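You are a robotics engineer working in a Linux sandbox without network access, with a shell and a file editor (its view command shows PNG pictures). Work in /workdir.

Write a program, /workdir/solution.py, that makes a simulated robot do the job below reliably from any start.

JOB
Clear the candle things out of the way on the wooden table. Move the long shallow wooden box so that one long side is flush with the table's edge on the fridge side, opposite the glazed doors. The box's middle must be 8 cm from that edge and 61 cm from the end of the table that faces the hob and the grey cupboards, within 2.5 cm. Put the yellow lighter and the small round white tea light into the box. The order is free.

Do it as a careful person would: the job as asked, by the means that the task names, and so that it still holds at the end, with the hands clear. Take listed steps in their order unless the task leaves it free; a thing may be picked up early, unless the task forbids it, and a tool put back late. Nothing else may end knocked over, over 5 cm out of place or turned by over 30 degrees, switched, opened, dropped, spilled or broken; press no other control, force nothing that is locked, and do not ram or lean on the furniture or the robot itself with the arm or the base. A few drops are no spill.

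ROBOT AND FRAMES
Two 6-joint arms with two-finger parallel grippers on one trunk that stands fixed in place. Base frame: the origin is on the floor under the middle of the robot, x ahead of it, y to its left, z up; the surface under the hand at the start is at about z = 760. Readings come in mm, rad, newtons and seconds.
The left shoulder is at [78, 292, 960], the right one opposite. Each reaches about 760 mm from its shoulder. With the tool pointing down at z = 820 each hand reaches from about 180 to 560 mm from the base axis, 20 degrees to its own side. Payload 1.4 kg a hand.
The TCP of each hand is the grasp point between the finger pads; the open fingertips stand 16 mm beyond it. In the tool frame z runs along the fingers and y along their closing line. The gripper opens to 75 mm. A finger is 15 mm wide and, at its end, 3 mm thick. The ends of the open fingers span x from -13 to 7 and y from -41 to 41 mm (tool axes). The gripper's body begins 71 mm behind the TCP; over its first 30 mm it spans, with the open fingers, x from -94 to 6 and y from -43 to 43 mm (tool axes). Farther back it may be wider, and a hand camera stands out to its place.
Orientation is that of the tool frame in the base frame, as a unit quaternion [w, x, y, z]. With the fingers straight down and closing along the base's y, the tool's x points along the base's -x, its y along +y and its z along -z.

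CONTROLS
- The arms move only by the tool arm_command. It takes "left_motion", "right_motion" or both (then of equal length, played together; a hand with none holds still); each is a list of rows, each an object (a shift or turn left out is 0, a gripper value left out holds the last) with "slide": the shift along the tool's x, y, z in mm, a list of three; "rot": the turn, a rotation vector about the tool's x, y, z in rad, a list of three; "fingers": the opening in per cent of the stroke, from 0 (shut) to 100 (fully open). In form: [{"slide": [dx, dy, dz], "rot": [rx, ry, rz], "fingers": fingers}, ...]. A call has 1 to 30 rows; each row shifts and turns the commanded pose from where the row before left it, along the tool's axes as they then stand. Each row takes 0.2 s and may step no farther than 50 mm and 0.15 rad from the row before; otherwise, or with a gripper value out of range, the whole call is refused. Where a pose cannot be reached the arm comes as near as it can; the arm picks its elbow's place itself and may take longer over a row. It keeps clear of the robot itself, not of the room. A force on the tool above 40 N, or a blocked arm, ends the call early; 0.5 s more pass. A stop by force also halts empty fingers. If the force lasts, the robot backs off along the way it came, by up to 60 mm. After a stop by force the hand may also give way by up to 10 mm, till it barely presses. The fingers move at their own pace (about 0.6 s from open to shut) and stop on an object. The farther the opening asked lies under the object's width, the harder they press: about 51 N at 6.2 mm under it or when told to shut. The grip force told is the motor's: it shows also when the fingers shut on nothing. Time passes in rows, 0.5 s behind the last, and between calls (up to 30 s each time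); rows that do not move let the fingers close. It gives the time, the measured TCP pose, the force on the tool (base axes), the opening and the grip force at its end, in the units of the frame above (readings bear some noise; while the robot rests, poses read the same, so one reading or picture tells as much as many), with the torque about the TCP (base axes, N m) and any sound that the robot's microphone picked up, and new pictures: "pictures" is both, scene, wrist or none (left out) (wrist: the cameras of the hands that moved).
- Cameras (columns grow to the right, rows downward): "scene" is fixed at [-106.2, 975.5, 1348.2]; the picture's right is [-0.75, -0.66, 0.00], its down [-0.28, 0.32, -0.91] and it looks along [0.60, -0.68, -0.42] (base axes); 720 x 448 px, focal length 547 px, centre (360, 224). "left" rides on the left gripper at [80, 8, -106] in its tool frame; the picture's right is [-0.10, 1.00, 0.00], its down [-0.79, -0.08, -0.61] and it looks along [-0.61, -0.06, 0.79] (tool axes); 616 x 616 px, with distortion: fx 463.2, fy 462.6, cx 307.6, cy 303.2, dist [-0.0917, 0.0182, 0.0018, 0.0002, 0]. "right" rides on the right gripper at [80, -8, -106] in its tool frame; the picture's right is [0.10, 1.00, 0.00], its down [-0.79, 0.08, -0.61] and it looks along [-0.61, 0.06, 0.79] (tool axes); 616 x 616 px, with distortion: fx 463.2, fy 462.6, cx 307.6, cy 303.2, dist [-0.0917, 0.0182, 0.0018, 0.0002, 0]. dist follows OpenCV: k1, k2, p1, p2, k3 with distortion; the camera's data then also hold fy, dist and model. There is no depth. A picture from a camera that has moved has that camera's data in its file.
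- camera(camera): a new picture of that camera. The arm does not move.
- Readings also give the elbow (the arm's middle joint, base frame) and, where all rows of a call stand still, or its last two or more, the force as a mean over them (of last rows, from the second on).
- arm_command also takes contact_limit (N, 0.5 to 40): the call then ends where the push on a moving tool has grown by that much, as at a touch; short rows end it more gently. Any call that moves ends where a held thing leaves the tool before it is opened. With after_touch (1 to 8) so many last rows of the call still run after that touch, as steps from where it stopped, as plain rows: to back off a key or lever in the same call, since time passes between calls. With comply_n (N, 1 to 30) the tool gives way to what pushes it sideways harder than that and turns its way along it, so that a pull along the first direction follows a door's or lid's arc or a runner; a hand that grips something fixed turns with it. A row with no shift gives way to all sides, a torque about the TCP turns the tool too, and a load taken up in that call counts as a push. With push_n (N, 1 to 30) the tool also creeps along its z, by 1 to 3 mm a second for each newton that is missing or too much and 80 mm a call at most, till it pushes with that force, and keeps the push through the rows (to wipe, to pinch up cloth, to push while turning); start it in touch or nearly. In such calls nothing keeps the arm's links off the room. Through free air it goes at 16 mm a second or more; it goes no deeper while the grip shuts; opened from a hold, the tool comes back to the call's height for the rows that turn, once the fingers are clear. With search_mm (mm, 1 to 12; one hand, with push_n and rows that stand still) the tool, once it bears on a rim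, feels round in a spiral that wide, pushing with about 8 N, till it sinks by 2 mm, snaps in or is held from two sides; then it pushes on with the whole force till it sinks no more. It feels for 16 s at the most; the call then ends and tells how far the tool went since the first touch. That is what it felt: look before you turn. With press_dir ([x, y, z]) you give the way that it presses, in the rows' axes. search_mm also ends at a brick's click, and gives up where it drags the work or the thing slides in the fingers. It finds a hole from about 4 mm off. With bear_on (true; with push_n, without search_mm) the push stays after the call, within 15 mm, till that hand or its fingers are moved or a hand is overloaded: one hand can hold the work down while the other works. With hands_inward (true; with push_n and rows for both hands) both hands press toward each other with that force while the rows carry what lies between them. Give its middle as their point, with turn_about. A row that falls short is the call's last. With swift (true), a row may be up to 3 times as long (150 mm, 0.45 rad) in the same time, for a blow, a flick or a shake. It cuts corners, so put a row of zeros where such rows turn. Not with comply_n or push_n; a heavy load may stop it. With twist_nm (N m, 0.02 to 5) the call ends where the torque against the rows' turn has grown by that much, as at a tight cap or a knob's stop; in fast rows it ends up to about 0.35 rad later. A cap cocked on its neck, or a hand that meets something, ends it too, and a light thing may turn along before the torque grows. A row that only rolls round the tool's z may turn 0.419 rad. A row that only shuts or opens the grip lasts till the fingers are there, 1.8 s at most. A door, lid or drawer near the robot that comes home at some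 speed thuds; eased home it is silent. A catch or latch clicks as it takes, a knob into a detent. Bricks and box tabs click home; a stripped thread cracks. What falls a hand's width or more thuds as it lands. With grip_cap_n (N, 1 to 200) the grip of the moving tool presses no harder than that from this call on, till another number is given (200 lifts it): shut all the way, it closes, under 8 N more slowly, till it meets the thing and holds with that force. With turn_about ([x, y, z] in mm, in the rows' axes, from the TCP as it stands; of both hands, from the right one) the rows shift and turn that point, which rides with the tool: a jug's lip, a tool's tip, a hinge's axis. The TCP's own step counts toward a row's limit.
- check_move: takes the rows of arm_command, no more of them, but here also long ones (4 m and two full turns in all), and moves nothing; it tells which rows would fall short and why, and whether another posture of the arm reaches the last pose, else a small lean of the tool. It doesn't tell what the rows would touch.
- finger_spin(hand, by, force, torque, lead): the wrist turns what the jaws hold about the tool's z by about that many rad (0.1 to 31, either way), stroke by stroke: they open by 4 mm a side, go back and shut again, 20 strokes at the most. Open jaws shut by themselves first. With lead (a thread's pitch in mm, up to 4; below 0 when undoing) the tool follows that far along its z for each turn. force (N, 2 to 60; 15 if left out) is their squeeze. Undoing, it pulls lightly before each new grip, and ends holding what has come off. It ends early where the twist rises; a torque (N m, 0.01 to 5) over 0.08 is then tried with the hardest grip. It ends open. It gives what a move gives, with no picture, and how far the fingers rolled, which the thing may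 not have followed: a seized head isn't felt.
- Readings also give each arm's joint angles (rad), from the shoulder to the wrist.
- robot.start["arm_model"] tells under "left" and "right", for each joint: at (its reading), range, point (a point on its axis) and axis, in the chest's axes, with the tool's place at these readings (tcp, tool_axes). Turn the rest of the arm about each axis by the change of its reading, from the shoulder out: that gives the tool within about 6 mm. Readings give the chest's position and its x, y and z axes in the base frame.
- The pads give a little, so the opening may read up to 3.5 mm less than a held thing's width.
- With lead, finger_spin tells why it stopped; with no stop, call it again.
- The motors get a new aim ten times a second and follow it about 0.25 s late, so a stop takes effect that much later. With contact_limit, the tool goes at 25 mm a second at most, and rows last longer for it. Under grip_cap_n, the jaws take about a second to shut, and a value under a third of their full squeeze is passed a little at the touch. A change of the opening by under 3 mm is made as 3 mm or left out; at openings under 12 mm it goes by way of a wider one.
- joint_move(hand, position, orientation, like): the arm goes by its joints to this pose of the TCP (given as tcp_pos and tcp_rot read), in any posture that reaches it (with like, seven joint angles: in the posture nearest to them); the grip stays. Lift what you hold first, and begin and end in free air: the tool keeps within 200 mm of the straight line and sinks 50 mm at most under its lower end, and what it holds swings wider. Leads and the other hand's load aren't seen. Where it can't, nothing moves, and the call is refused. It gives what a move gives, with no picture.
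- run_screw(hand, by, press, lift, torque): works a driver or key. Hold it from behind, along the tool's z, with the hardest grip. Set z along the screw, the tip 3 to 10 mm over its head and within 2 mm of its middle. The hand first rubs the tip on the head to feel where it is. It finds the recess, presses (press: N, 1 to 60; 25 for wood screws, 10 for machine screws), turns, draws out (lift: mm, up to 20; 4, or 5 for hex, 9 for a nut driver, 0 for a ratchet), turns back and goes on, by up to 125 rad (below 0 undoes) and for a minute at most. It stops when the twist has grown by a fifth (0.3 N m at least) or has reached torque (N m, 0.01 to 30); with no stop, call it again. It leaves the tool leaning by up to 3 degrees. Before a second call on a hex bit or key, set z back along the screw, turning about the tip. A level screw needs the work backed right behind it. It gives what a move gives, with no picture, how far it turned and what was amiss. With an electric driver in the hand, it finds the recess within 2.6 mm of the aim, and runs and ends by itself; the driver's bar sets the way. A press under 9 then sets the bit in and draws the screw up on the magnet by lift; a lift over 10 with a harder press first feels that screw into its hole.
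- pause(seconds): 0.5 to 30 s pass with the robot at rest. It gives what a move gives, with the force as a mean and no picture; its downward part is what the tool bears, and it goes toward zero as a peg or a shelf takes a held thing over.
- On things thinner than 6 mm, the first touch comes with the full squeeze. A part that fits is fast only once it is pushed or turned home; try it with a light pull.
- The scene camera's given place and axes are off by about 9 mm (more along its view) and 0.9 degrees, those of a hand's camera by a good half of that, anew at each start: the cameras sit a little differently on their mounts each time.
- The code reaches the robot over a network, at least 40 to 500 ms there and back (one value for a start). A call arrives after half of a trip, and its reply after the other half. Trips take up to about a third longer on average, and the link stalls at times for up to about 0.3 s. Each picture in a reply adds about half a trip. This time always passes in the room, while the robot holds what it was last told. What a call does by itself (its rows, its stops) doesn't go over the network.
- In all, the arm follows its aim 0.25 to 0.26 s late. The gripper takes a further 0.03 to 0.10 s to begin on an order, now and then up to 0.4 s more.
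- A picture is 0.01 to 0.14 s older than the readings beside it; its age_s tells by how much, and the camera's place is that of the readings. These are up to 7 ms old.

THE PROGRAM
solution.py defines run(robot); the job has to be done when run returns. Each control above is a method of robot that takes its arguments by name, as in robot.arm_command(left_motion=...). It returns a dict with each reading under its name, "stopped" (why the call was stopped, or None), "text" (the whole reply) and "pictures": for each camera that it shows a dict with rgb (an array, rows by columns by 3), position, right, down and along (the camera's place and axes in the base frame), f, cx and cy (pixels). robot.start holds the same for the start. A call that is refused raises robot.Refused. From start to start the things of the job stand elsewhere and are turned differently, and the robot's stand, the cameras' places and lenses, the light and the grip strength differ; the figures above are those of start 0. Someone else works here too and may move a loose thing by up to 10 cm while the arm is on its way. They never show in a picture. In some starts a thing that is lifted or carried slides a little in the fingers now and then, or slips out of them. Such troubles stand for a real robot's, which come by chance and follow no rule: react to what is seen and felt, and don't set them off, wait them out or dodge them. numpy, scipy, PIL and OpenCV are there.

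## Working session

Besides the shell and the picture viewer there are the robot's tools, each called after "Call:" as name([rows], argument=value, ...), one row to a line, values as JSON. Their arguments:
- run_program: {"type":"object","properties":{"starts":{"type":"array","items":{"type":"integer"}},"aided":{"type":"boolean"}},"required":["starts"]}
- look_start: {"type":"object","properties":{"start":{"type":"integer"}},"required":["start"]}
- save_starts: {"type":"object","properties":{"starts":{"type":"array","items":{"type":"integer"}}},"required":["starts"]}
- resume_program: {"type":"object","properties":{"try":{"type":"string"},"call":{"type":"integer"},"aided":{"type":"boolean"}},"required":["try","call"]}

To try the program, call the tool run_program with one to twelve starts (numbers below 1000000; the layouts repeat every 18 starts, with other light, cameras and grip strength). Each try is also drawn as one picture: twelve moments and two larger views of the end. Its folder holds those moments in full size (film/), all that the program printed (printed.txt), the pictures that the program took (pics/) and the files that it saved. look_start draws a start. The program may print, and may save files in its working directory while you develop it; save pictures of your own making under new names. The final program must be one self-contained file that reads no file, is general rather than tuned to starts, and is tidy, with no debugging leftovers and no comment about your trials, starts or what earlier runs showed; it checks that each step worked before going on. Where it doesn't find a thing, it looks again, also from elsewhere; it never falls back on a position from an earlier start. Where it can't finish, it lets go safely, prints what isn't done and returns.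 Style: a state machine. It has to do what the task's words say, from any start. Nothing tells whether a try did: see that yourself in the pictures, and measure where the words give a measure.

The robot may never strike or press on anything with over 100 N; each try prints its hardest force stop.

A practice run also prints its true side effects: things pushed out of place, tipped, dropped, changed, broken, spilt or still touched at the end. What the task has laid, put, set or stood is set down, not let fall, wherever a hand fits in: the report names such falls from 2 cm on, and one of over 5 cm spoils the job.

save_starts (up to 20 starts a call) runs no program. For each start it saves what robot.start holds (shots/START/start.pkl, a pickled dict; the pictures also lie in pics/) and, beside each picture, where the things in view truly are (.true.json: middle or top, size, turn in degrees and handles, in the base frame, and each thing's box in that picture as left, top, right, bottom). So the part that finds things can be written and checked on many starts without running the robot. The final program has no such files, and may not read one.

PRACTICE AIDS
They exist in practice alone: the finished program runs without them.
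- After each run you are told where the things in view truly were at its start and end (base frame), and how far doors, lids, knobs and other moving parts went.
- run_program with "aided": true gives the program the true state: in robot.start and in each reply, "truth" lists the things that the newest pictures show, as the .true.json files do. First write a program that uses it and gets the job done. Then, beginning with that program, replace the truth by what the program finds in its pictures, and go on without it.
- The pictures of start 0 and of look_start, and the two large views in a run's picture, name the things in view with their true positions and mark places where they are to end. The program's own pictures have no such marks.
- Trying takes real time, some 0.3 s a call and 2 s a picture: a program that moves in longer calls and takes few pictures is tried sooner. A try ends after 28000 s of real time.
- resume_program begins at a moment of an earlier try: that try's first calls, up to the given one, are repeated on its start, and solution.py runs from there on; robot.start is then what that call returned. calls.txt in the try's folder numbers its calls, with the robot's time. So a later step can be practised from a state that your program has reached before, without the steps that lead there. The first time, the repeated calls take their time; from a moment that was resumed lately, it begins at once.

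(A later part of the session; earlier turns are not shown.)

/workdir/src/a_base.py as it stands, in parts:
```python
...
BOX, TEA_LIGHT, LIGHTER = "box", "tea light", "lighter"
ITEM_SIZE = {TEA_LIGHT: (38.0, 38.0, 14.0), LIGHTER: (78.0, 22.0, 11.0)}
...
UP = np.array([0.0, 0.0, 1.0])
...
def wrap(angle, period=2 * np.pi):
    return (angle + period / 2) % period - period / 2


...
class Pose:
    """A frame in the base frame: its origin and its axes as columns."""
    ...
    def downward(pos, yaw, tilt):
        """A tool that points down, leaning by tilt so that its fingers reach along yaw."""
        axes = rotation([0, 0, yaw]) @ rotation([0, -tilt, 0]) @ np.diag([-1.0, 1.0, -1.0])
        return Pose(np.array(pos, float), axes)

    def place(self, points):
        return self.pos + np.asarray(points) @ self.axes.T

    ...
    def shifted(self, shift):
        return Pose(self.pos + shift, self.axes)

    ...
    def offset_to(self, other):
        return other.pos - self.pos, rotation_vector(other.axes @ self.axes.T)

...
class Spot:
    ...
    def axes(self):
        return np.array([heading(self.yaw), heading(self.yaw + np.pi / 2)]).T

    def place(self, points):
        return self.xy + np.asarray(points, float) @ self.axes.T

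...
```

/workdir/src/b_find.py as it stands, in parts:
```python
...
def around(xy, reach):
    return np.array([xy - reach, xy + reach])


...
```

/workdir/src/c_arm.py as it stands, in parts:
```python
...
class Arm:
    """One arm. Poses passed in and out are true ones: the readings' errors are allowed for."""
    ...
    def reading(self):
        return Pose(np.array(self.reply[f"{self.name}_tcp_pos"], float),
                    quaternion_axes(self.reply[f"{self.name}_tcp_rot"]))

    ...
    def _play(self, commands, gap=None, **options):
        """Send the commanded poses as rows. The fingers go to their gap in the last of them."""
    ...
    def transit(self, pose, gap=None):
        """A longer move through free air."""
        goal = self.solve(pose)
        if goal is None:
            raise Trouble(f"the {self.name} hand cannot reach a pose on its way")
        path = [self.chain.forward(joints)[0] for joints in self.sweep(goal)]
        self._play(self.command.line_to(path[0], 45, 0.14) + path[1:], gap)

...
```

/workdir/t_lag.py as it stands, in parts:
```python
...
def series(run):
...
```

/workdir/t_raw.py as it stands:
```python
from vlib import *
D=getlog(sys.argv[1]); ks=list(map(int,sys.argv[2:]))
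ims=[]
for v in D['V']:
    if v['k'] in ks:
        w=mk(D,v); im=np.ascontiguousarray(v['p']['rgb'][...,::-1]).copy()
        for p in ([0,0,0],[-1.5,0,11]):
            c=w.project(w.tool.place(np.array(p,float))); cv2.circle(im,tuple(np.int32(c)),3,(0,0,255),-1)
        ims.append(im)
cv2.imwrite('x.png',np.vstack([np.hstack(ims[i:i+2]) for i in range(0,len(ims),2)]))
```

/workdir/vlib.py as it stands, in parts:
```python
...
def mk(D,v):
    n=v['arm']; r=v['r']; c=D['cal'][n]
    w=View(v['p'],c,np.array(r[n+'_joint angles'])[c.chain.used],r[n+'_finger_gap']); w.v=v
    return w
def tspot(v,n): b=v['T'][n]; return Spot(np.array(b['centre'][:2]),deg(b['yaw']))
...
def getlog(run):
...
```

```bash
cd /workdir && cat > t_pk.py <<'E'
from vlib import *
for run in sys.argv[1:]:
    D=getlog(run[5:]); tr=open(run+'/trace.txt').read().splitlines()
    for v in D['V']:
        if v['tag']=='pick':
            w=mk(D,v); n=min(ITEM_SIZE,key=lambda n:np.linalg.norm(tspot(v,n).xy-w.tool.place([0,0,max(0,(w.tool.pos[2]-770)/-w.tool.axes[2,2])])[:2])); t=tspot(v,n)
            h=w.tool.pos[2]-760
            if h<35: continue
            sc,sp=(match_lighter if n==LIGHTER else match_tea_light)(w,around(t.xy,30),764 if n==LIGHTER else 760)
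            print(run[9:],v['k'],v['arm'][0],n[:3],f'h{h:.0f} tilt{np.degrees(np.arccos(-w.tool.axes[2,2])):.0f} sc {sc:.2f}',sp and sp.xy-t.xy,'' if n!=LIGHTER or not sp else round(np.degrees(wrap(sp.yaw-t.yaw,np.pi))),'truth',t.xy)
E
python t_pk.py runs/016_*
```

```text
start25 134 l tea h115 tilt26 sc 0.88 [-2.  1.]  truth [594.  97.]
start25 138 l tea h62 tilt27 sc 0.80 [-0.5 -2. ]  truth [594.  97.]
start25 175 r lig h107 tilt42 sc 0.97 [11.7  9.4] 1 truth [ 564. -135.]
start25 178 r lig h56 tilt42 sc 0.98 [14.6 15.9] 1 truth [ 564. -135.]
start28 68 l tea h125 tilt15 sc 0.95 [ 2.5 -2. ]  truth [534.  86.]
start28 70 l tea h66 tilt15 sc 0.93 [ 2.5 -3.5]  truth [534.  86.]
start28 110 r lig h115 tilt36 sc 0.97 [15.5 11.1] 1 truth [564. -85.]
start28 114 r lig h59 tilt36 sc 0.94 [14.1 14.3] 1 truth [564. -85.]
start29 68 l tea h114 tilt30 sc 0.87 [-2.  -0.5]  truth [577.  30.]
start29 70 l tea h62 tilt30 sc 0.81 [-2. -2.]  truth [577.  30.]
start29 107 r lig h105 tilt42 sc 0.99 [14.4 11.5] 1 truth [ 564. -135.]
start29 112 r lig h56 tilt42 sc 0.94 [12.2 14.7] 8 truth [488. -90.]
start29 120 r lig h133 tilt9 sc 0.97 [6.8 8.7] 2 truth [488. -90.]
start29 125 r lig h69 tilt9 sc 0.98 [6.8 9.4] 1 truth [488. -90.]
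start30 59 l tea h123 tilt18 sc 0.95 [ 2.5 -2. ]  truth [545.  84.]
start30 61 l tea h65 tilt18 sc 0.33 [ 2.5 -0.5]  truth [594. 123.]
start30 71 l tea h121 tilt24 sc 0.89 [ 2.5 -3.5]  truth [594. 123.]
start30 75 l tea h61 tilt24 sc 0.85 [ 2.5 -3.5]  truth [594. 123.]
start30 113 r lig h107 tilt42 sc 0.99 [15.3  8.5] 1 truth [564. -85.]
start30 116 r lig h57 tilt42 sc 0.98 [18.  15.6] 1 truth [564. -85.]
start31 67 l tea h108 tilt36 sc 0.74 [ 5.5 -8. ]  truth [629.  66.]
start31 72 l tea h53 tilt36 sc 0.66 [ 7.  -9.5]  truth [629.  66.]
start31 126 r lig h107 tilt42 sc 0.97 [11.6  9.7] 0 truth [ 564. -135.]
start31 129 r lig h57 tilt42 sc 0.98 [13.1 15.6] 1 truth [ 564. -135.]
start32 60 l tea h118 tilt24 sc 0.90 [ 1. -2.]  truth [615. 154.]
start32 62 l tea h63 tilt24 sc 0.87 [ 1.  -3.5]  truth [615. 154.]
start32 102 r lig h112 tilt39 sc 0.97 [13.7  7.2] 1 truth [564. -85.]
start32 105 r lig h57 tilt39 sc 0.98 [14.3 11.7] 1 truth [564. -85.]
start33 67 r tea h125 tilt15 sc 0.96 [8.5 1. ]  truth [490. -22.]
start33 70 r tea h65 tilt15 sc 0.96 [10. -2.]  truth [490. -22.]
start33 108 r lig h105 tilt42 sc 0.97 [17.6  8.3] 1 truth [ 564. -185.]
start33 113 r lig h58 tilt42 sc 0.96 [18.8 11.1] 1 truth [ 564. -185.]
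start34 64 l tea h123 tilt21 sc 0.88 [ 2.5 -2. ]  truth [573. 112.]
start34 66 l tea h65 tilt21 sc 0.84 [ 1. -2.]  truth [573. 112.]
start34 102 r lig h111 tilt39 sc 0.98 [16.3 10.2] 1 truth [564. -85.]
start34 105 r lig h59 tilt39 sc 0.97 [17.8 16. ] 0 truth [564. -85.]
start35 71 l tea h112 tilt43 sc 0.96 [  4.  -12.5]  truth [646.  93.]
start35 76 l tea h56 tilt42 sc 0.73 [  7.  -12.5]  truth [646.  93.]
start35 153 l tea h111 tilt43 sc 0.87 [  7. -11.]  truth [646.  93.]
start35 157 l tea h52 tilt42 sc 0.72 [ 11.5 -14. ]  truth [646.  93.]
start35 210 l tea h112 tilt43 sc 0.95 [  5.5 -12.5]  truth [648.  96.]
start35 215 l tea h46 tilt41 sc 0.69 [  8.5 -17. ]  truth [648.  96.]
start35 287 r lig h107 tilt43 sc 0.97 [17.6 12.8] 1 truth [564. -85.]
start35 290 r lig h57 tilt42 sc 0.82 [16.8 18.8] 10 truth [547. -10.]
start35 300 r lig h111 tilt40 sc 0.99 [21.6 15.6] 0 truth [547. -10.]
start35 304 r lig h59 tilt39 sc 0.99 [21.  19.1] 2 truth [547. -10.]
```

```bash
cd /workdir && grep -E '^[0-9]+ pick|^!!' runs/016_start35/trace.txt | head -112 | cut -c1-150 | awk 'NR<=42 || NR>=78'; python t_raw.py 016_start35 71 76 $(grep -E 'pick camera' runs/016_start35/trace.txt | sed -n '3p;8p' | cut -d' ' -f1 | tr '\n' ' ')
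```

```text
70 pick t83.8 left n15 [584.0, 147.3, 868.5] F[-8.9, 2.2, 0.0] gap 63.8  []
71 pick camera left
72 pick t85.3 left n4 [623.5, 106.4, 813.1] F[-9.1, 2.7, 1.2] gap 63.8  []
73 pick t86.2 left n1 [627.8, 109.3, 814.0] F[-1.1, 0.3, 0.2] gap 63.8  []
74 pick t86.9 left n1 [625.7, 110.5, 812.1] F[-7.0, 2.0, 0.7] gap 63.8  []
75 pick t87.7 left n1 [626.1, 111.2, 812.0] F[0.3, 0.2, 1.8] gap 63.8  []
76 pick camera left
77 pick t88.8 left n2 [637.2, 96.3, 792.7] F[-10.9, 3.3, 1.3] gap 63.8  []
78 pick t89.5 left n1 [639.8, 96.5, 793.4] F[-7.5, 1.8, 1.3] gap 63.8  []
79 pick t90.3 left n1 [639.8, 96.7, 793.7] F[-14.6, 2.9, 0.9] gap 63.8  []
80 pick t91.0 left n1 [639.4, 95.7, 793.8] F[-6.3, 1.9, 1.8] gap 63.8  []
81 pick t91.8 left n1 [646.8, 85.4, 794.8] F[-14.7, 5.1, 1.1] gap 63.8  []
82 pick t92.6 left n1 [649.0, 84.9, 795.5] F[-8.2, 1.8, 1.2] gap 63.8  []
83 pick t93.3 left n1 [649.7, 85.0, 796.1] F[6.4, -1.7, -0.1] gap 63.8  []
84 pick t94.1 left n1 [648.8, 85.3, 795.4] F[-5.0, 0.9, 0.2] gap 63.8  []
85 pick t94.8 left n1 [647.8, 85.2, 790.0] F[2.3, -0.3, -0.6] gap 63.8  []
86 pick t95.6 left n1 [645.5, 85.6, 780.7] F[6.0, -1.2, -1.1] gap 63.8  []
87 pick t96.3 left n1 [651.8, 83.7, 785.4] F[1.4, -0.1, 0.9] gap 63.8  []
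88 pick t97.3 left n1 [649.1, 84.7, 780.0] F[12.4, -3.2, -1.9] gap 63.8  []
89 pick t98.1 left n1 [648.3, 83.7, 779.3] F[7.2, -1.8, -1.2] gap 63.8  []
90 pick t98.9 left n1 [649.4, 84.9, 779.3] F[-16.3, 4.3, 1.8] gap 63.8  []
91 pick t99.7 left n1 [649.6, 83.5, 780.0] F[1.7, -0.3, 1.3] gap 63.8  []
92 pick t100.5 left n1 [649.5, 83.5, 779.8] F[0.5, -0.9, 0.7] gap 63.8  []
93 pick t101.2 left n1 [649.5, 83.5, 779.8] F[0.8, 1.0, 0.9] gap 63.8  []
94 pick t102.0 left n1 [648.5, 84.5, 779.6] F[9.7, -2.3, -0.5] gap 63.8  []
95 pick t102.7 left n1 [648.1, 84.6, 777.8] F[11.6, -2.3, 0.3] gap 63.8  []
96 pick t103.5 left n1 [648.0, 85.1, 776.8] F[-3.6, 0.1, 0.1] gap 63.8  []
97 pick t104.2 left n1 [648.5, 85.0, 776.8] F[-7.1, 2.0, 2.0] gap 63.8  []
98 pick t105.0 left n1 [649.6, 85.1, 777.2] F[5.8, -0.9, 1.0] gap 63.8  []
99 pick t105.8 left n1 [648.0, 84.0, 776.7] F[-15.0, 4.4, 2.5] gap 63.8  []
100 pick t106.5 left n1 [647.9, 84.0, 777.0] F[-5.5, 2.9, 1.2] gap 63.8  []
!!    down 4.8 -12.7 4.1
101 pick camera left
102 pick t107.4 left n1 [643.9, 82.6, 779.0] F[-4.9, 1.9, -1.5] gap 63.8  []
103 pick t108.2 left n1 [647.1, 82.1, 782.0] F[-11.5, 3.2, -0.8] gap 63.8  []
104 pick t108.9 left n1 [648.4, 82.4, 784.8] F[10.4, -3.1, -1.1] gap 63.8  []
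105 pick t109.7 left n1 [642.0, 90.2, 784.1] F[10.6, -3.8, -1.2] gap 63.8  []
106 pick t110.4 left n1 [641.8, 92.2, 783.6] F[1.4, -2.0, -1.5] gap 63.8  []
107 pick t111.2 left n1 [642.8, 92.2, 788.7] F[8.0, -3.6, -1.4] gap 63.8  []
108 pick t112.0 left n1 [644.0, 92.0, 788.8] F[11.2, -2.7, -1.6] gap 63.8  []
109 pick t112.7 left n1 [642.3, 92.3, 783.1] F[-9.1, 2.2, 1.1] gap 63.8  []
110 pick t113.5 left n1 [642.5, 91.8, 783.2] F[-6.9, 1.6, 1.5] gap 63.8  []
!! PICK: the fingers do not get round the tea light
152 pick t156.3 left n15 [563.9, 127.0, 868.0] F[-6.5, 0.8, 0.5] gap 63.6  []
153 pick camera left
154 pick t157.9 left n5 [622.1, 101.2, 814.3] F[-11.3, 4.4, 2.4] gap 63.6  []
155 pick t158.7 left n1 [619.5, 102.1, 811.2] F[6.3, -2.7, -0.8] gap 63.6  []
156 pick t159.5 left n1 [617.9, 103.5, 808.6] F[2.9, -0.1, 0.1] gap 63.6  []
157 pick camera left
158 pick t160.5 left n2 [639.0, 91.1, 794.4] F[-9.8, 3.7, 0.8] gap 63.6  []
159 pick t161.3 left n1 [640.2, 90.8, 794.9] F[-6.8, 2.1, 1.6] gap 63.6  []
160 pick t162.0 left n1 [640.8, 90.3, 794.4] F[-8.0, 2.6, 0.2] gap 63.6  []
161 pick t162.8 left n1 [640.8, 90.5, 794.6] F[-0.7, 1.5, 0.4] gap 63.6  []
162 pick t163.6 left n1 [651.0, 84.2, 795.2] F[-11.5, 4.4, 0.4] gap 63.6  []
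163 pick t164.3 left n1 [653.6, 83.0, 797.3] F[2.1, -0.4, 0.8] gap 63.6  []
164 pick t165.1 left n1 [653.5, 83.0, 797.1] F[-1.4, 1.0, 1.3] gap 63.6  []
165 pick t165.8 left n1 [653.4, 82.7, 793.8] F[4.5, -1.4, 1.1] gap 63.6  []
166 pick t166.6 left n1 [653.7, 82.4, 793.7] F[4.2, -0.6, 1.0] gap 63.6  []
167 pick t167.4 left n1 [654.8, 82.5, 793.5] F[12.5, -2.7, 0.1] gap 63.6  []
168 pick t168.2 left n1 [651.9, 83.2, 789.2] F[-6.7, 3.2, 0.9] gap 63.6  []
169 pick t169.0 left n1 [651.5, 83.2, 788.9] F[-14.1, 5.2, 1.4] gap 63.6  []
170 pick t169.8 left n1 [654.1, 82.5, 790.8] F[-3.7, 1.5, 2.6] gap 63.6  []
171 pick t170.5 left n1 [654.0, 82.4, 791.0] F[1.9, 0.4, 0.9] gap 63.6  []
172 pick t171.3 left n1 [653.8, 82.1, 790.9] F[4.5, -1.0, 2.0] gap 63.6  []
173 pick t172.0 left n1 [652.6, 82.6, 790.3] F[0.7, 0.8, 0.7] gap 63.6  []
174 pick t172.8 left n1 [654.5, 81.9, 790.2] F[7.1, -1.8, 0.1] gap 63.6  []
175 pick t173.6 left n1 [650.1, 83.1, 787.3] F[-5.1, 1.8, -0.8] gap 63.6  []
176 pick t174.3 left n1 [653.2, 82.0, 788.3] F[-6.2, 2.8, 2.0] gap 63.6  []
177 pick t175.1 left n1 [653.2, 82.0, 788.4] F[-4.7, 3.1, 1.7] gap 63.6  []
178 pick t175.8 left n1 [653.3, 82.3, 788.9] F[-7.4, 3.3, 1.1] gap 63.6  []
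179 pick t176.6 left n1 [653.3, 82.3, 789.0] F[-4.8, 1.8, 0.8] gap 63.6  []
180 pick t177.4 left n1 [655.6, 82.0, 789.0] F[12.5, -3.8, 0.0] gap 63.6  []
!!    down 17.4 -8.7 -17.7
181 pick camera left
182 pick t178.2 left n1 [649.1, 82.3, 786.3] F[-8.3, 3.8, -1.5] gap 63.6  []
183 pick t179.0 left n1 [656.6, 79.2, 798.5] F[2.0, -1.9, -0.9] gap 63.6  []
184 pick t179.7 left n1 [642.1, 70.3, 800.0] F[12.2, -4.0, -0.9] gap 63.6  []
```

View /workdir/x.png

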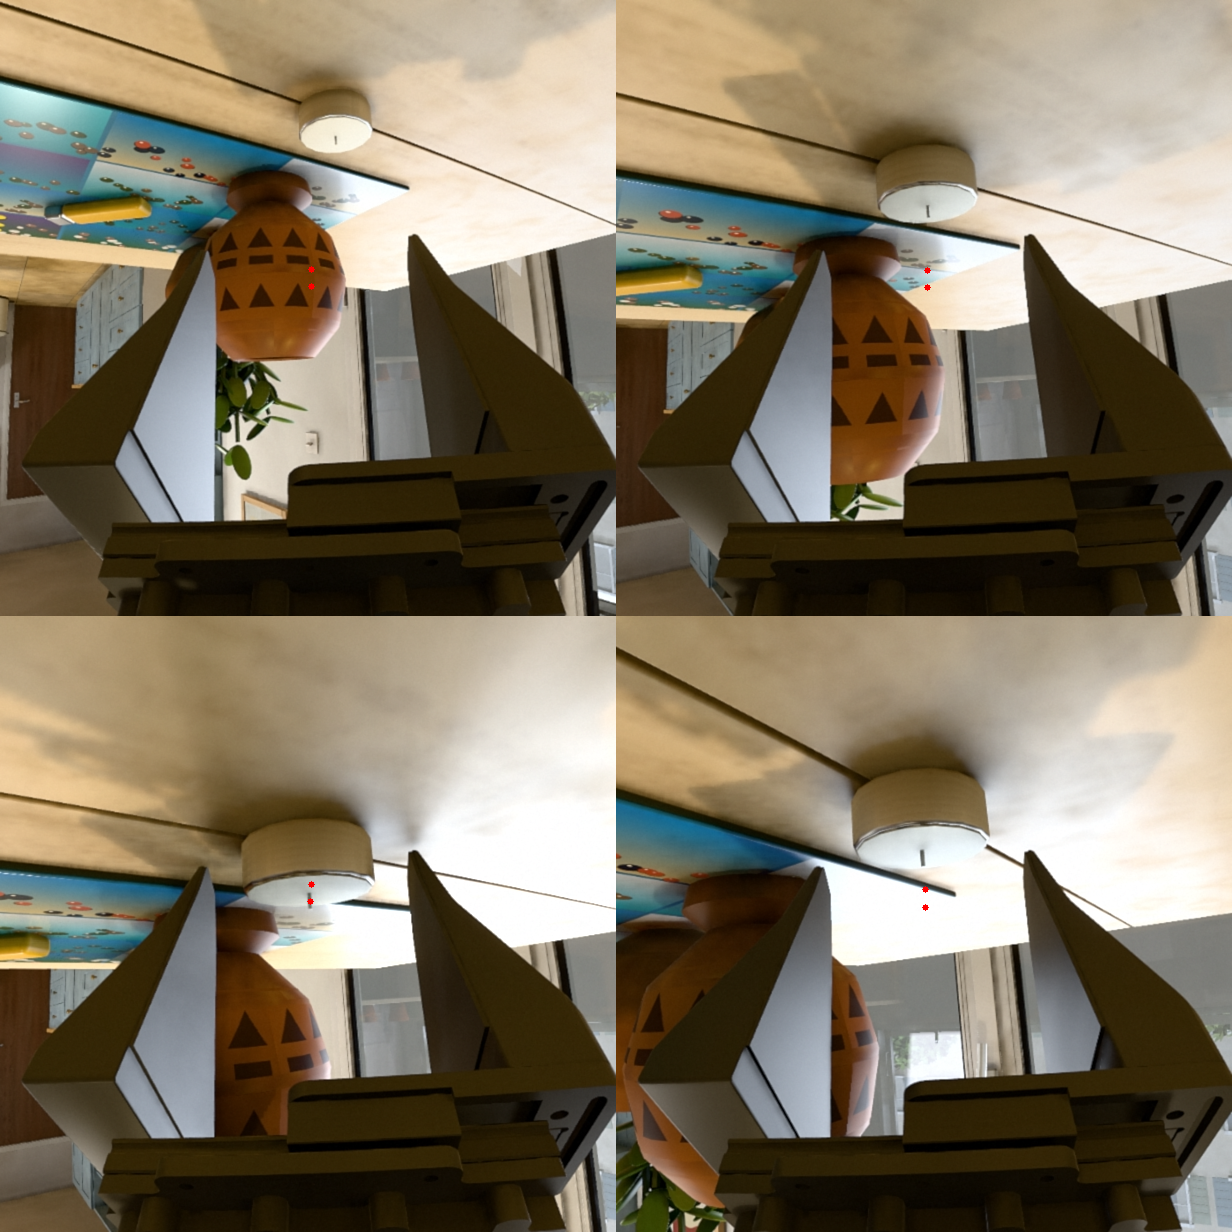

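```bash
cd /workdir && python - <<'E'
from t_lag import *
np.set_printoptions(precision=1,suppress=True,linewidth=200,formatter={'float':lambda x:f'{x:5.1f}'})
S=series('016_start35')['left']
for s in S:
    if 77<=s['k']<=100 or 162<=s['k']<=174 or s['k'] in(8,10,12,14,16,18,19,70): print(s['k'],'z',f"{s['pos'][2]:.0f}",'dq',np.degrees(s['dq']),'lag',np.degrees(s['lag']),'c',s['clag'],'F',s['F'],f"el {s['q'][2]:.2f}")
E
```

```text
19 z 895 dq [ 13.2  54.8 -39.6  -7.9  13.5  56.7] lag [  0.5   1.5  -2.2   0.8   0.5   0.3] c [  5.1  -1.9  -1.8] F [ -6.3   0.1  -0.6] el 1.14
70 z 868 dq [ 32.3  53.5 -26.7 -55.6 -10.3  36.1] lag [  0.0   0.6   0.4  -1.3  -0.5   0.2] c [  1.3  -2.2  -5.0] F [ -8.9   2.2   0.0] el 1.32
77 z 793 dq [  1.1   5.8  -6.6   0.3   0.1   0.4] lag [  0.1   1.0  -0.9   0.5   0.1   0.2] c [ -0.9  -1.0  -6.2] F [-10.9   3.3   1.3] el 0.93
78 z 793 dq [  0.0   1.0  -2.2   1.4   0.3   0.2] lag [  0.2   0.9  -0.4   0.1   0.2   0.4] c [ -1.5  -1.2  -7.0] F [ -7.5   1.8   1.3] el 0.89
79 z 794 dq [ -0.1   0.0  -0.2   0.3   0.0   0.0] lag [  0.2   0.5   0.3  -0.4   0.2   0.5] c [ -2.0  -1.3  -6.6] F [-14.6   2.9   0.9] el 0.89
80 z 794 dq [  0.1   0.0   0.0  -0.1   0.0   0.0] lag [  0.2   0.3   0.9  -1.0   0.1   0.5] c [ -2.3  -1.3  -7.1] F [ -6.3   1.9   1.8] el 0.89
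81 z 795 dq [  0.8   3.3  -6.5   2.6   0.4   1.3] lag [  0.3   1.2  -0.9   0.2   0.4   0.1] c [ -1.2  -2.2  -8.1] F [-14.7   5.1   1.1] el 0.78
82 z 796 dq [  0.0   0.7  -1.4   0.6   0.0  -0.1] lag [  0.2   1.4  -1.5   1.1   0.3  -0.4] c [ -1.8  -1.2  -7.8] F [ -8.2   1.8   1.2] el 0.75
83 z 796 dq [  0.0   0.6  -1.7   1.4   0.1  -0.4] lag [  0.2   1.0  -0.6   0.6   0.2  -0.3] c [ -2.8  -1.2  -7.7] F [  6.4  -1.7  -0.1] el 0.72
84 z 795 dq [  0.0   0.5  -1.0   1.2   0.0  -0.2] lag [  0.3   0.2   0.9  -0.5   0.2  -0.0] c [ -3.0  -1.6  -6.4] F [ -5.0   0.9   0.2] el 0.70
85 z 790 dq [  0.0  -0.1   1.6  -1.7   0.0   0.1] lag [  0.2  -0.3   0.9  -0.5   0.2   0.0] c [ -1.8  -1.8  -1.7] F [  2.3  -0.3  -0.6] el 0.73
86 z 781 dq [  0.1  -0.3   2.6  -2.3   0.0   0.0] lag [  0.2   0.1  -0.6   0.1   0.2   0.1] c [  1.2  -2.6   2.2] F [  6.0  -1.2  -1.1] el 0.78
87 z 785 dq [  0.0   0.8  -2.3   0.3   0.0   0.0] lag [  0.1   0.5   0.8  -0.9   0.2   0.2] c [ -1.7  -0.1  -8.5] F [  1.4  -0.1   0.9] el 0.74
88 z 780 dq [  0.1  -0.1   1.3  -0.5   0.4   0.4] lag [  0.1   0.1  -0.0   0.3  -0.1   0.1] c [ -2.0  -1.0  -1.7] F [ 12.4  -3.2  -1.9] el 0.76
89 z 779 dq [ -0.1   0.1   0.1  -0.2  -0.5  -0.1] lag [  0.1   0.8  -0.4  -0.0  -0.0   0.0] c [ -1.0  -0.4  -6.4] F [  7.2  -1.8  -1.2] el 0.76
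90 z 779 dq [ -0.1   0.3  -0.8   0.5   0.1   0.0] lag [  0.3   0.9  -0.4  -0.1   0.1   0.0] c [ -1.6  -2.2  -7.1] F [-16.3   4.3   1.8] el 0.75
91 z 780 dq [  0.1  -0.1   0.0  -0.1   0.0   0.0] lag [  0.2   0.6   0.4  -0.3   0.2  -0.2] c [ -2.5  -0.6  -7.8] F [  1.7  -0.3   1.3] el 0.75
92 z 780 dq [  0.0   0.1   0.1   0.0   0.0   0.0] lag [  0.2   0.4   0.3   0.2   0.3  -0.2] c [ -3.5  -0.5  -6.9] F [  0.5  -0.9   0.7] el 0.75
93 z 780 dq [  0.0   0.0   0.0   0.0   0.0   0.0] lag [  0.3   0.4   0.4   0.1   0.4  -0.3] c [ -3.7  -0.8  -7.1] F [  0.8   1.0   0.9] el 0.75
94 z 780 dq [  0.1   0.2  -0.7   1.0   0.2  -0.5] lag [  0.3  -0.0   1.5  -1.2   0.3   0.3] c [ -3.0  -1.8  -6.8] F [  9.7  -2.3  -0.5] el 0.74
95 z 778 dq [ -0.1  -0.4   1.4  -1.4  -0.1   0.0] lag [  0.2   0.2   0.6  -0.7   0.1   0.5] c [ -2.0  -1.5  -5.3] F [ 11.6  -2.3   0.3] el 0.76
96 z 777 dq [  0.0   0.1  -0.1   0.1   0.0   0.4] lag [  0.2   0.4   0.5  -0.8   0.1   0.6] c [ -1.7  -2.2  -6.1] F [ -3.6   0.1   0.1] el 0.76
97 z 777 dq [  0.0   0.1  -0.3   0.1   0.0   0.0] lag [  0.1   0.4   0.8  -1.2   0.0   0.6] c [ -1.4  -1.6  -7.1] F [ -7.1   2.0   2.0] el 0.75
98 z 777 dq [ -0.2  -0.1   0.5  -0.8  -0.3   0.1] lag [  0.2   0.6   0.3  -0.4   0.2   0.4] c [ -2.3  -1.6  -7.5] F [  5.8  -0.9   1.0] el 0.76
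99 z 777 dq [  0.2   0.1  -0.3   0.7   0.2   0.0] lag [  0.2   0.5   0.3  -0.5   0.2   0.4] c [ -2.0  -1.7  -6.5] F [-15.0   4.4   2.5] el 0.76
100 z 777 dq [  0.0   0.0   0.0   0.0  -0.1   0.0] lag [  0.2   0.6   0.3  -0.7   0.4   0.2] c [ -1.1  -1.3  -7.4] F [ -5.5   2.9   1.2] el 0.76
162 z 795 dq [  0.2   3.7  -7.4   3.8  -0.2   0.6] lag [  0.3   1.3  -1.3   0.8  -0.0   0.3] c [ -1.7  -3.2  -7.6] F [-11.5   4.4   0.4] el 0.91
163 z 797 dq [  0.1   1.1  -2.9   1.9   0.2  -0.2] lag [  0.2   1.0  -0.1  -0.3  -0.1   0.1] c [ -2.0  -1.8  -9.1] F [  2.1  -0.4   0.8] el 0.85
164 z 797 dq [  0.0   0.1   0.0   0.1   0.1   0.1] lag [  0.2   0.3   0.8  -0.6  -0.1   0.0] c [ -2.8  -1.4  -6.8] F [ -1.4   1.0   1.3] el 0.85
165 z 794 dq [  0.0  -0.1   1.0  -1.2   0.0  -0.1] lag [  0.2  -0.2   1.0  -0.6  -0.1  -0.2] c [ -2.9  -1.4  -3.7] F [  4.5  -1.4   1.1] el 0.87
166 z 794 dq [  0.0   0.0   0.0  -0.3   0.0   0.1] lag [  0.3  -0.0   1.5  -1.2   0.1  -0.2] c [ -3.4  -1.6  -6.9] F [  4.2  -0.6   1.0] el 0.87
167 z 794 dq [  0.0  -0.1   0.6  -0.8   0.2  -0.2] lag [  0.3  -0.1   1.2  -0.2  -0.1  -0.3] c [ -5.6  -1.6  -6.8] F [ 12.5  -2.7   0.1] el 0.88
168 z 789 dq [  0.0  -0.1   0.8  -0.2  -0.2  -0.1] lag [  0.4  -0.1   0.4   0.6  -0.1  -0.1] c [ -4.7  -2.7  -2.7] F [ -6.7   3.2   0.9] el 0.90
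169 z 789 dq [  0.1   0.2  -0.3   0.5   0.0  -0.1] lag [  0.3   0.4   0.4  -0.3  -0.2   0.0] c [ -3.3  -2.6  -6.7] F [-14.1   5.2   1.4] el 0.89
170 z 791 dq [  0.0   0.2  -0.7  -0.1   0.1   0.1] lag [  0.1   0.5   0.8  -0.6  -0.3  -0.0] c [ -3.7  -1.2  -8.9] F [ -3.7   1.5   2.6] el 0.88
171 z 791 dq [ -0.1   0.0   0.1   0.0  -0.1   0.2] lag [  0.1   0.3   0.7  -0.2  -0.3  -0.0] c [ -4.0  -1.0  -7.2] F [  1.9   0.4   0.9] el 0.88
172 z 791 dq [  0.1  -0.1   0.0   0.0   0.1   0.1] lag [  0.2   0.3   0.6  -0.0  -0.3  -0.2] c [ -4.4  -1.6  -6.9] F [  4.5  -1.0   2.0] el 0.88
173 z 790 dq [  0.0   0.1  -0.1   0.3   0.0  -0.1] lag [  0.1   0.2   0.7  -0.3  -0.4  -0.1] c [ -3.6  -1.3  -6.4] F [  0.7   0.8   0.7] el 0.88
174 z 790 dq [  0.0  -0.1   0.6  -1.1  -0.2  -0.1] lag [  0.1   0.4   0.2   0.6  -0.2  -0.1] c [ -4.7  -0.7  -6.9] F [  7.1  -1.8   0.1] el 0.89
```

```bash
cd /workdir && python - <<'E'
from t_lag import *
for run in sorted(glob.glob('runs/016_*')):
    S=series(run[5:])
    print(run[5:],[(n[0],s['k'],s['tag'],np.degrees(s['lag']).round(0).tolist()) for n in S for s in S[n] if np.linalg.norm(s['clag'])>28 or np.abs(np.degrees(s['lag'][4:])).max()>6.5][:3], 'short',sum('out of reach' in l for l in open(run+'/trace.txt')))
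E
cat src/a_base.py src/b_view.py src/b_find.py src/c_arm.py > solution.py; cat >> solution.py <<'E'
def run(robot):
    np.set_printoptions(precision=1, suppress=True)
    a = Arm(robot, "left")
    def lag(t): s, r = a.reading.offset_to(a.command); print(t, a.reply['time_s'], s, np.degrees(r))
    def wiggle():
        for dz in (25, -25, -25, 25): a._play([a.command.shifted(dz * UP)]); lag(f' z{dz}')
    a.transit(Pose.downward([450, 200, 950], -0.3, 0.5)); lag('transit'); wiggle()
    robot.arm_command(left_motion=[{"slide": [0, 0, 15], "rot": [0, 0, 0.1]}]); wiggle()
    x, y, z, w = Rotation.from_matrix(a.command.axes).as_quat()
    a.reply = robot.joint_move(hand="left", position=a.command.pos.tolist(), orientation=[w, x, y, z], like=a.reply["left_joint angles"]); lag('jm'); print(a.reply['text'][:150]); wiggle()
    a.command = Pose.downward([270, 300, 1050], -0.78, 0.28); x, y, z, w = Rotation.from_matrix(a.command.axes).as_quat()
    a.reply = robot.joint_move(hand="left", position=a.command.pos.tolist(), orientation=[w, x, y, z], like=a.reply["left_joint angles"]); lag('jm far'); wiggle()
E
```

```text
016_start25 [] short 0
016_start28 [] short 0
016_start29 [] short 0
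016_start30 [] short 0
016_start31 [('r', 158, 'set_down', [-0.0, 1.0, 1.0, 4.0, 0.0, 0.0]), ('r', 159, 'set_down', [-0.0, 1.0, 0.0, 4.0, 0.0, 0.0])] short 0
016_start32 [] short 0
016_start33 [] short 0
016_start34 [] short 0
016_start35 [('l', 40, 'slide_box', [0.0, 0.0, 2.0, 5.0, 1.0, -4.0])] short 0
```

Call:
run_program(starts=[35], aided=true)

```text
start 35: the program ran to its end; ended at 18 s after 20 calls; force stops 0; side effects: none; picture: runs/017_start35/film.png
truly, at the start (base frame, mm): seed box middle [509.0, 266.0, 775.0], turned 0.0 degrees; drop-leaf table top [650.0, 380.0, 760.0], turned 0.0 degrees; lighter middle [564.0, -85.0, 769.0], turned 42.0 degrees; tea light middle [646.0, 93.0, 767.0], turned -179.0 degrees; glass table mat middle [600.0, -73.0, 762.0], turned 0.0 degrees; carved coconut bowl middle [662.0, -2.0, 823.0], turned 0.0 degrees; jade plant middle [690.0, -125.0, 854.0], turned 0.0 degrees
truly, at the end (base frame, mm): seed box middle [509.0, 266.0, 775.0], turned 0.0 degrees; drop-leaf table top [650.0, 380.0, 760.0], turned 0.0 degrees; lighter middle [564.0, -85.0, 769.0], turned 42.0 degrees; tea light middle [646.0, 93.0, 767.0], turned -179.0 degrees; glass table mat middle [600.0, -73.0, 762.0], turned 0.0 degrees; carved coconut bowl middle [662.0, -2.0, 823.0], turned 0.0 degrees; jade plant middle [690.0, -125.0, 854.0], turned 0.0 degrees
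transit 3.6 [-1.9 -1.9 -2.8] [-0.1  0.3  0. ]
 z25 4.3 [ 0.6 -2.3  6.7] [-0.2 -0.6  0.1]
 z-25 5.1 [-1.7 -1.4 -2.3] [-0.1  0.3  0. ]
 z-25 5.8 [-2.3 -1.2 -5.1] [-0.   0.5 -0. ]
 z25 6.6 [ 1.5 -2.4  9.5] [-0.4 -1.   0.1]
 z25 8.1 [-5.7  0.5 20. ] [-2.4  0.4  5. ]
 z-25 8.9 [-8.5 -0.7 10. ] [-2.2  1.7  5. ]
 z-25 9.7 [-7.9 -0.9  8.1] [-2.4  1.6  5.1]
 z25 10.4 [-4.9 -1.3 20.3] [-2.7  0.1  5.2]
jm 11.2 [1.1 1.2 6.9] [-0.2 -0.9  0.4]
time_s: 11.2
left_tcp_pos: [448.7, 198.9, 943.1]
left_tcp_rot: [0.237, 0.148, 0.96, -0.037]
left_wrist_force: [2.8, -0.8, -1.2]
left_torque: [0.0, -0.
 z25 12.0 [-0.6  0.8  8.1] [-0.2 -1.   0.1]
 z-25 12.7 [-1.   1.2  0.4] [-0.1 -0.3  0.1]
 z-25 13.5 [-1.6  2.  -6.4] [0.2 0.5 0.2]
 z25 14.2 [2.2 0.5 7.3] [-0.2 -1.   0.1]
jm far 15.3 [ 0.7 -0.2  1.5] [-0.2 -0.6 -0.2]
 z25 16.1 [0. 0. 0.] [0. 0. 0.]
 z-25 16.8 [-0.9  0.  -3.4] [-0.1 -0.2  0. ]
 z-25 17.6 [-1.4 -1.  -4.5] [-0.1 -0.2  0. ]
 z25 18.3 [ 0.3 -1.4 -3.6] [-0.1  0.3 -0. ]
```

```bash
cd /workdir && python - <<'E'
from t_lag import *
np.set_printoptions(precision=1,suppress=True,linewidth=200,formatter={'float':lambda x:f'{x:5.1f}'})
for run,lo in(('016_start31',148),('016_start32',121)):
  S=series(run)['right']
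  for s in S:
    if lo<=s['k']<=lo+14: print(s['k'],s['tag'],s['pos'],'lag',np.degrees(s['lag']),'c',s['clag'],'F',s['F'],s['gap'])
E
```

```text
148 carry [316.0 -14.2 821.3] lag [  0.4  -0.5  -0.3   0.2   0.6   0.4] c [  0.7   3.0   4.6] F [  4.3   3.4  -2.9] 21.0
150 set_down [315.3 -10.0 812.4] lag [ -0.0   0.7  -0.1  -0.4   0.1   0.4] c [  0.4   0.2  -3.0] F [  0.4  -0.5   3.8] 21.0
151 set_down [314.0 -12.7 805.4] lag [ -0.1   0.6  -0.3  -0.1  -0.1   0.1] c [  0.9   0.3  -2.0] F [ -0.4   0.8   2.4] 21.0
152 set_down [315.1 -12.5 800.1] lag [ -0.1   0.7  -0.0  -0.6  -0.2  -0.1] c [  0.7   0.3  -2.7] F [ -2.5  -1.8   3.6] 21.0
153 set_down [315.4 -11.5 794.4] lag [ -0.3   0.6   0.3  -1.0  -0.5   0.0] c [  0.2  -0.6  -3.0] F [  0.3   0.8   1.2] 21.0
154 set_down [317.7  -9.9 792.8] lag [ -0.1   1.0   0.3  -0.1  -0.1   0.1] c [ -2.6  -3.7  -7.4] F [  0.8   0.8   4.7] 21.0
155 set_down [318.2  -9.0 791.4] lag [ -0.0   1.4   0.4   0.7   0.3   0.2] c [ -5.8  -7.4 -12.0] F [  0.0   0.2   6.6] 21.0
156 set_down [317.4  -8.5 790.3] lag [ -0.1   1.8   0.4   1.6   0.3   0.1] c [ -8.5 -11.6 -16.9] F [ -2.3  -2.5   3.4] 21.0
157 set_down [317.7  -8.9 790.3] lag [  0.0   1.7   0.2   3.4   0.5  -0.0] c [-11.6 -15.2 -19.0] F [ -0.8   0.0   4.9] 21.0
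158 set_down [317.0  -8.3 790.1] lag [ -0.1   1.2   0.5   4.0   0.2   0.1] c [-13.8 -17.6 -18.8] F [  1.6   1.2   2.5] 21.0
159 set_down [316.7  -8.1 789.9] lag [ -0.1   1.1   0.5   4.4   0.2   0.2] c [-14.7 -18.0 -18.8] F [ -0.4  -1.0   2.7] 21.0
160 set_down [317.9  -8.4 790.4] lag [  0.1   0.3   0.2   1.4   0.0  -0.0] c [ -5.6  -5.1  -6.1] F [ -0.7  -0.8   1.0] 21.0
161 set_down [316.6  -9.7 789.7] lag [  0.0   0.4   0.2   0.8  -0.2  -0.0] c [ -4.3  -3.8  -5.4] F [ -0.5  -1.4   0.7] 41.0
162 set_down [310.4 -16.7 812.8] lag [  0.1  -0.8  -0.5   0.6  -0.0   0.0] c [  1.9   3.2   6.5] F [  0.2  -0.7  -4.0] 41.0
121 carry [441.5 -22.5 824.5] lag [  0.0  -0.7  -0.2  -0.1   0.2  -0.1] c [  3.2   1.4   6.6] F [  4.9   2.2  -0.8] 21.1
122 carry [412.8  -9.5 823.6] lag [  0.0  -0.8   0.1  -0.4  -0.1   0.1] c [  1.6   2.0   6.3] F [  4.2   3.6  -2.6] 21.1
123 carry [380.4   5.6 825.0] lag [ -0.1  -0.6   0.6  -1.3  -0.4  -0.0] c [  1.3   1.7   4.1] F [  3.1   2.3  -2.4] 21.1
124 carry [349.3  18.5 823.3] lag [  0.3  -0.4  -0.1  -0.4   0.3   0.2] c [  0.9   3.2   4.3] F [  4.8   3.6  -3.2] 21.1
125 carry [318.5  33.5 822.5] lag [  0.5  -0.6   0.1  -0.6   0.4   0.3] c [ -0.2   3.9   4.9] F [  3.3   3.1  -2.6] 21.1
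127 set_down [319.6  37.2 816.0] lag [  0.4   0.8  -0.0  -0.1   0.2   0.3] c [ -3.0   0.7  -5.0] F [  0.4   0.8   3.5] 21.1
128 set_down [314.5  33.0 806.1] lag [  0.2   0.4  -0.5   0.3  -0.1   0.2] c [ -0.7   1.9  -1.1] F [  0.9   0.1   0.4] 21.1
129 set_down [314.3  32.4 798.4] lag [  0.1   0.4  -0.5  -0.4   0.2   0.3] c [  1.9   3.5   0.6] F [ -1.8  -2.2   1.5] 21.1
130 set_down [319.0  36.4 794.3] lag [  0.1   0.4  -0.3   0.1   0.3   0.2] c [  0.3   0.7  -1.3] F [  0.5   2.6   1.8] 21.1
131 set_down [318.0  36.0 790.1] lag [  0.1   0.4  -0.0   0.1   0.5  -0.0] c [ -0.6  -1.4  -3.1] F [ -1.0  -1.3   2.7] 21.1
132 set_down [318.3  37.4 789.6] lag [ -0.1   1.1  -0.1   0.4   0.4  -0.1] c [ -1.5  -4.5  -8.6] F [ -2.4  -2.4   4.6] 21.1
133 set_down [318.8  37.2 789.2] lag [ -0.1   1.8  -0.0   0.7   0.4  -0.2] c [ -3.3  -7.6 -14.2] F [ -1.9  -1.7   6.6] 21.1
134 set_down [319.4  37.4 790.0] lag [ -0.0   0.6   0.1   0.2   0.0  -0.1] c [ -1.6  -2.5  -5.0] F [  0.6   1.2   0.5] 21.1
135 set_down [319.2  37.6 789.9] lag [  0.0   0.6   0.1   0.1   0.2  -0.2] c [ -1.4  -2.7  -4.9] F [ -0.9  -0.1   2.5] 41.0
```

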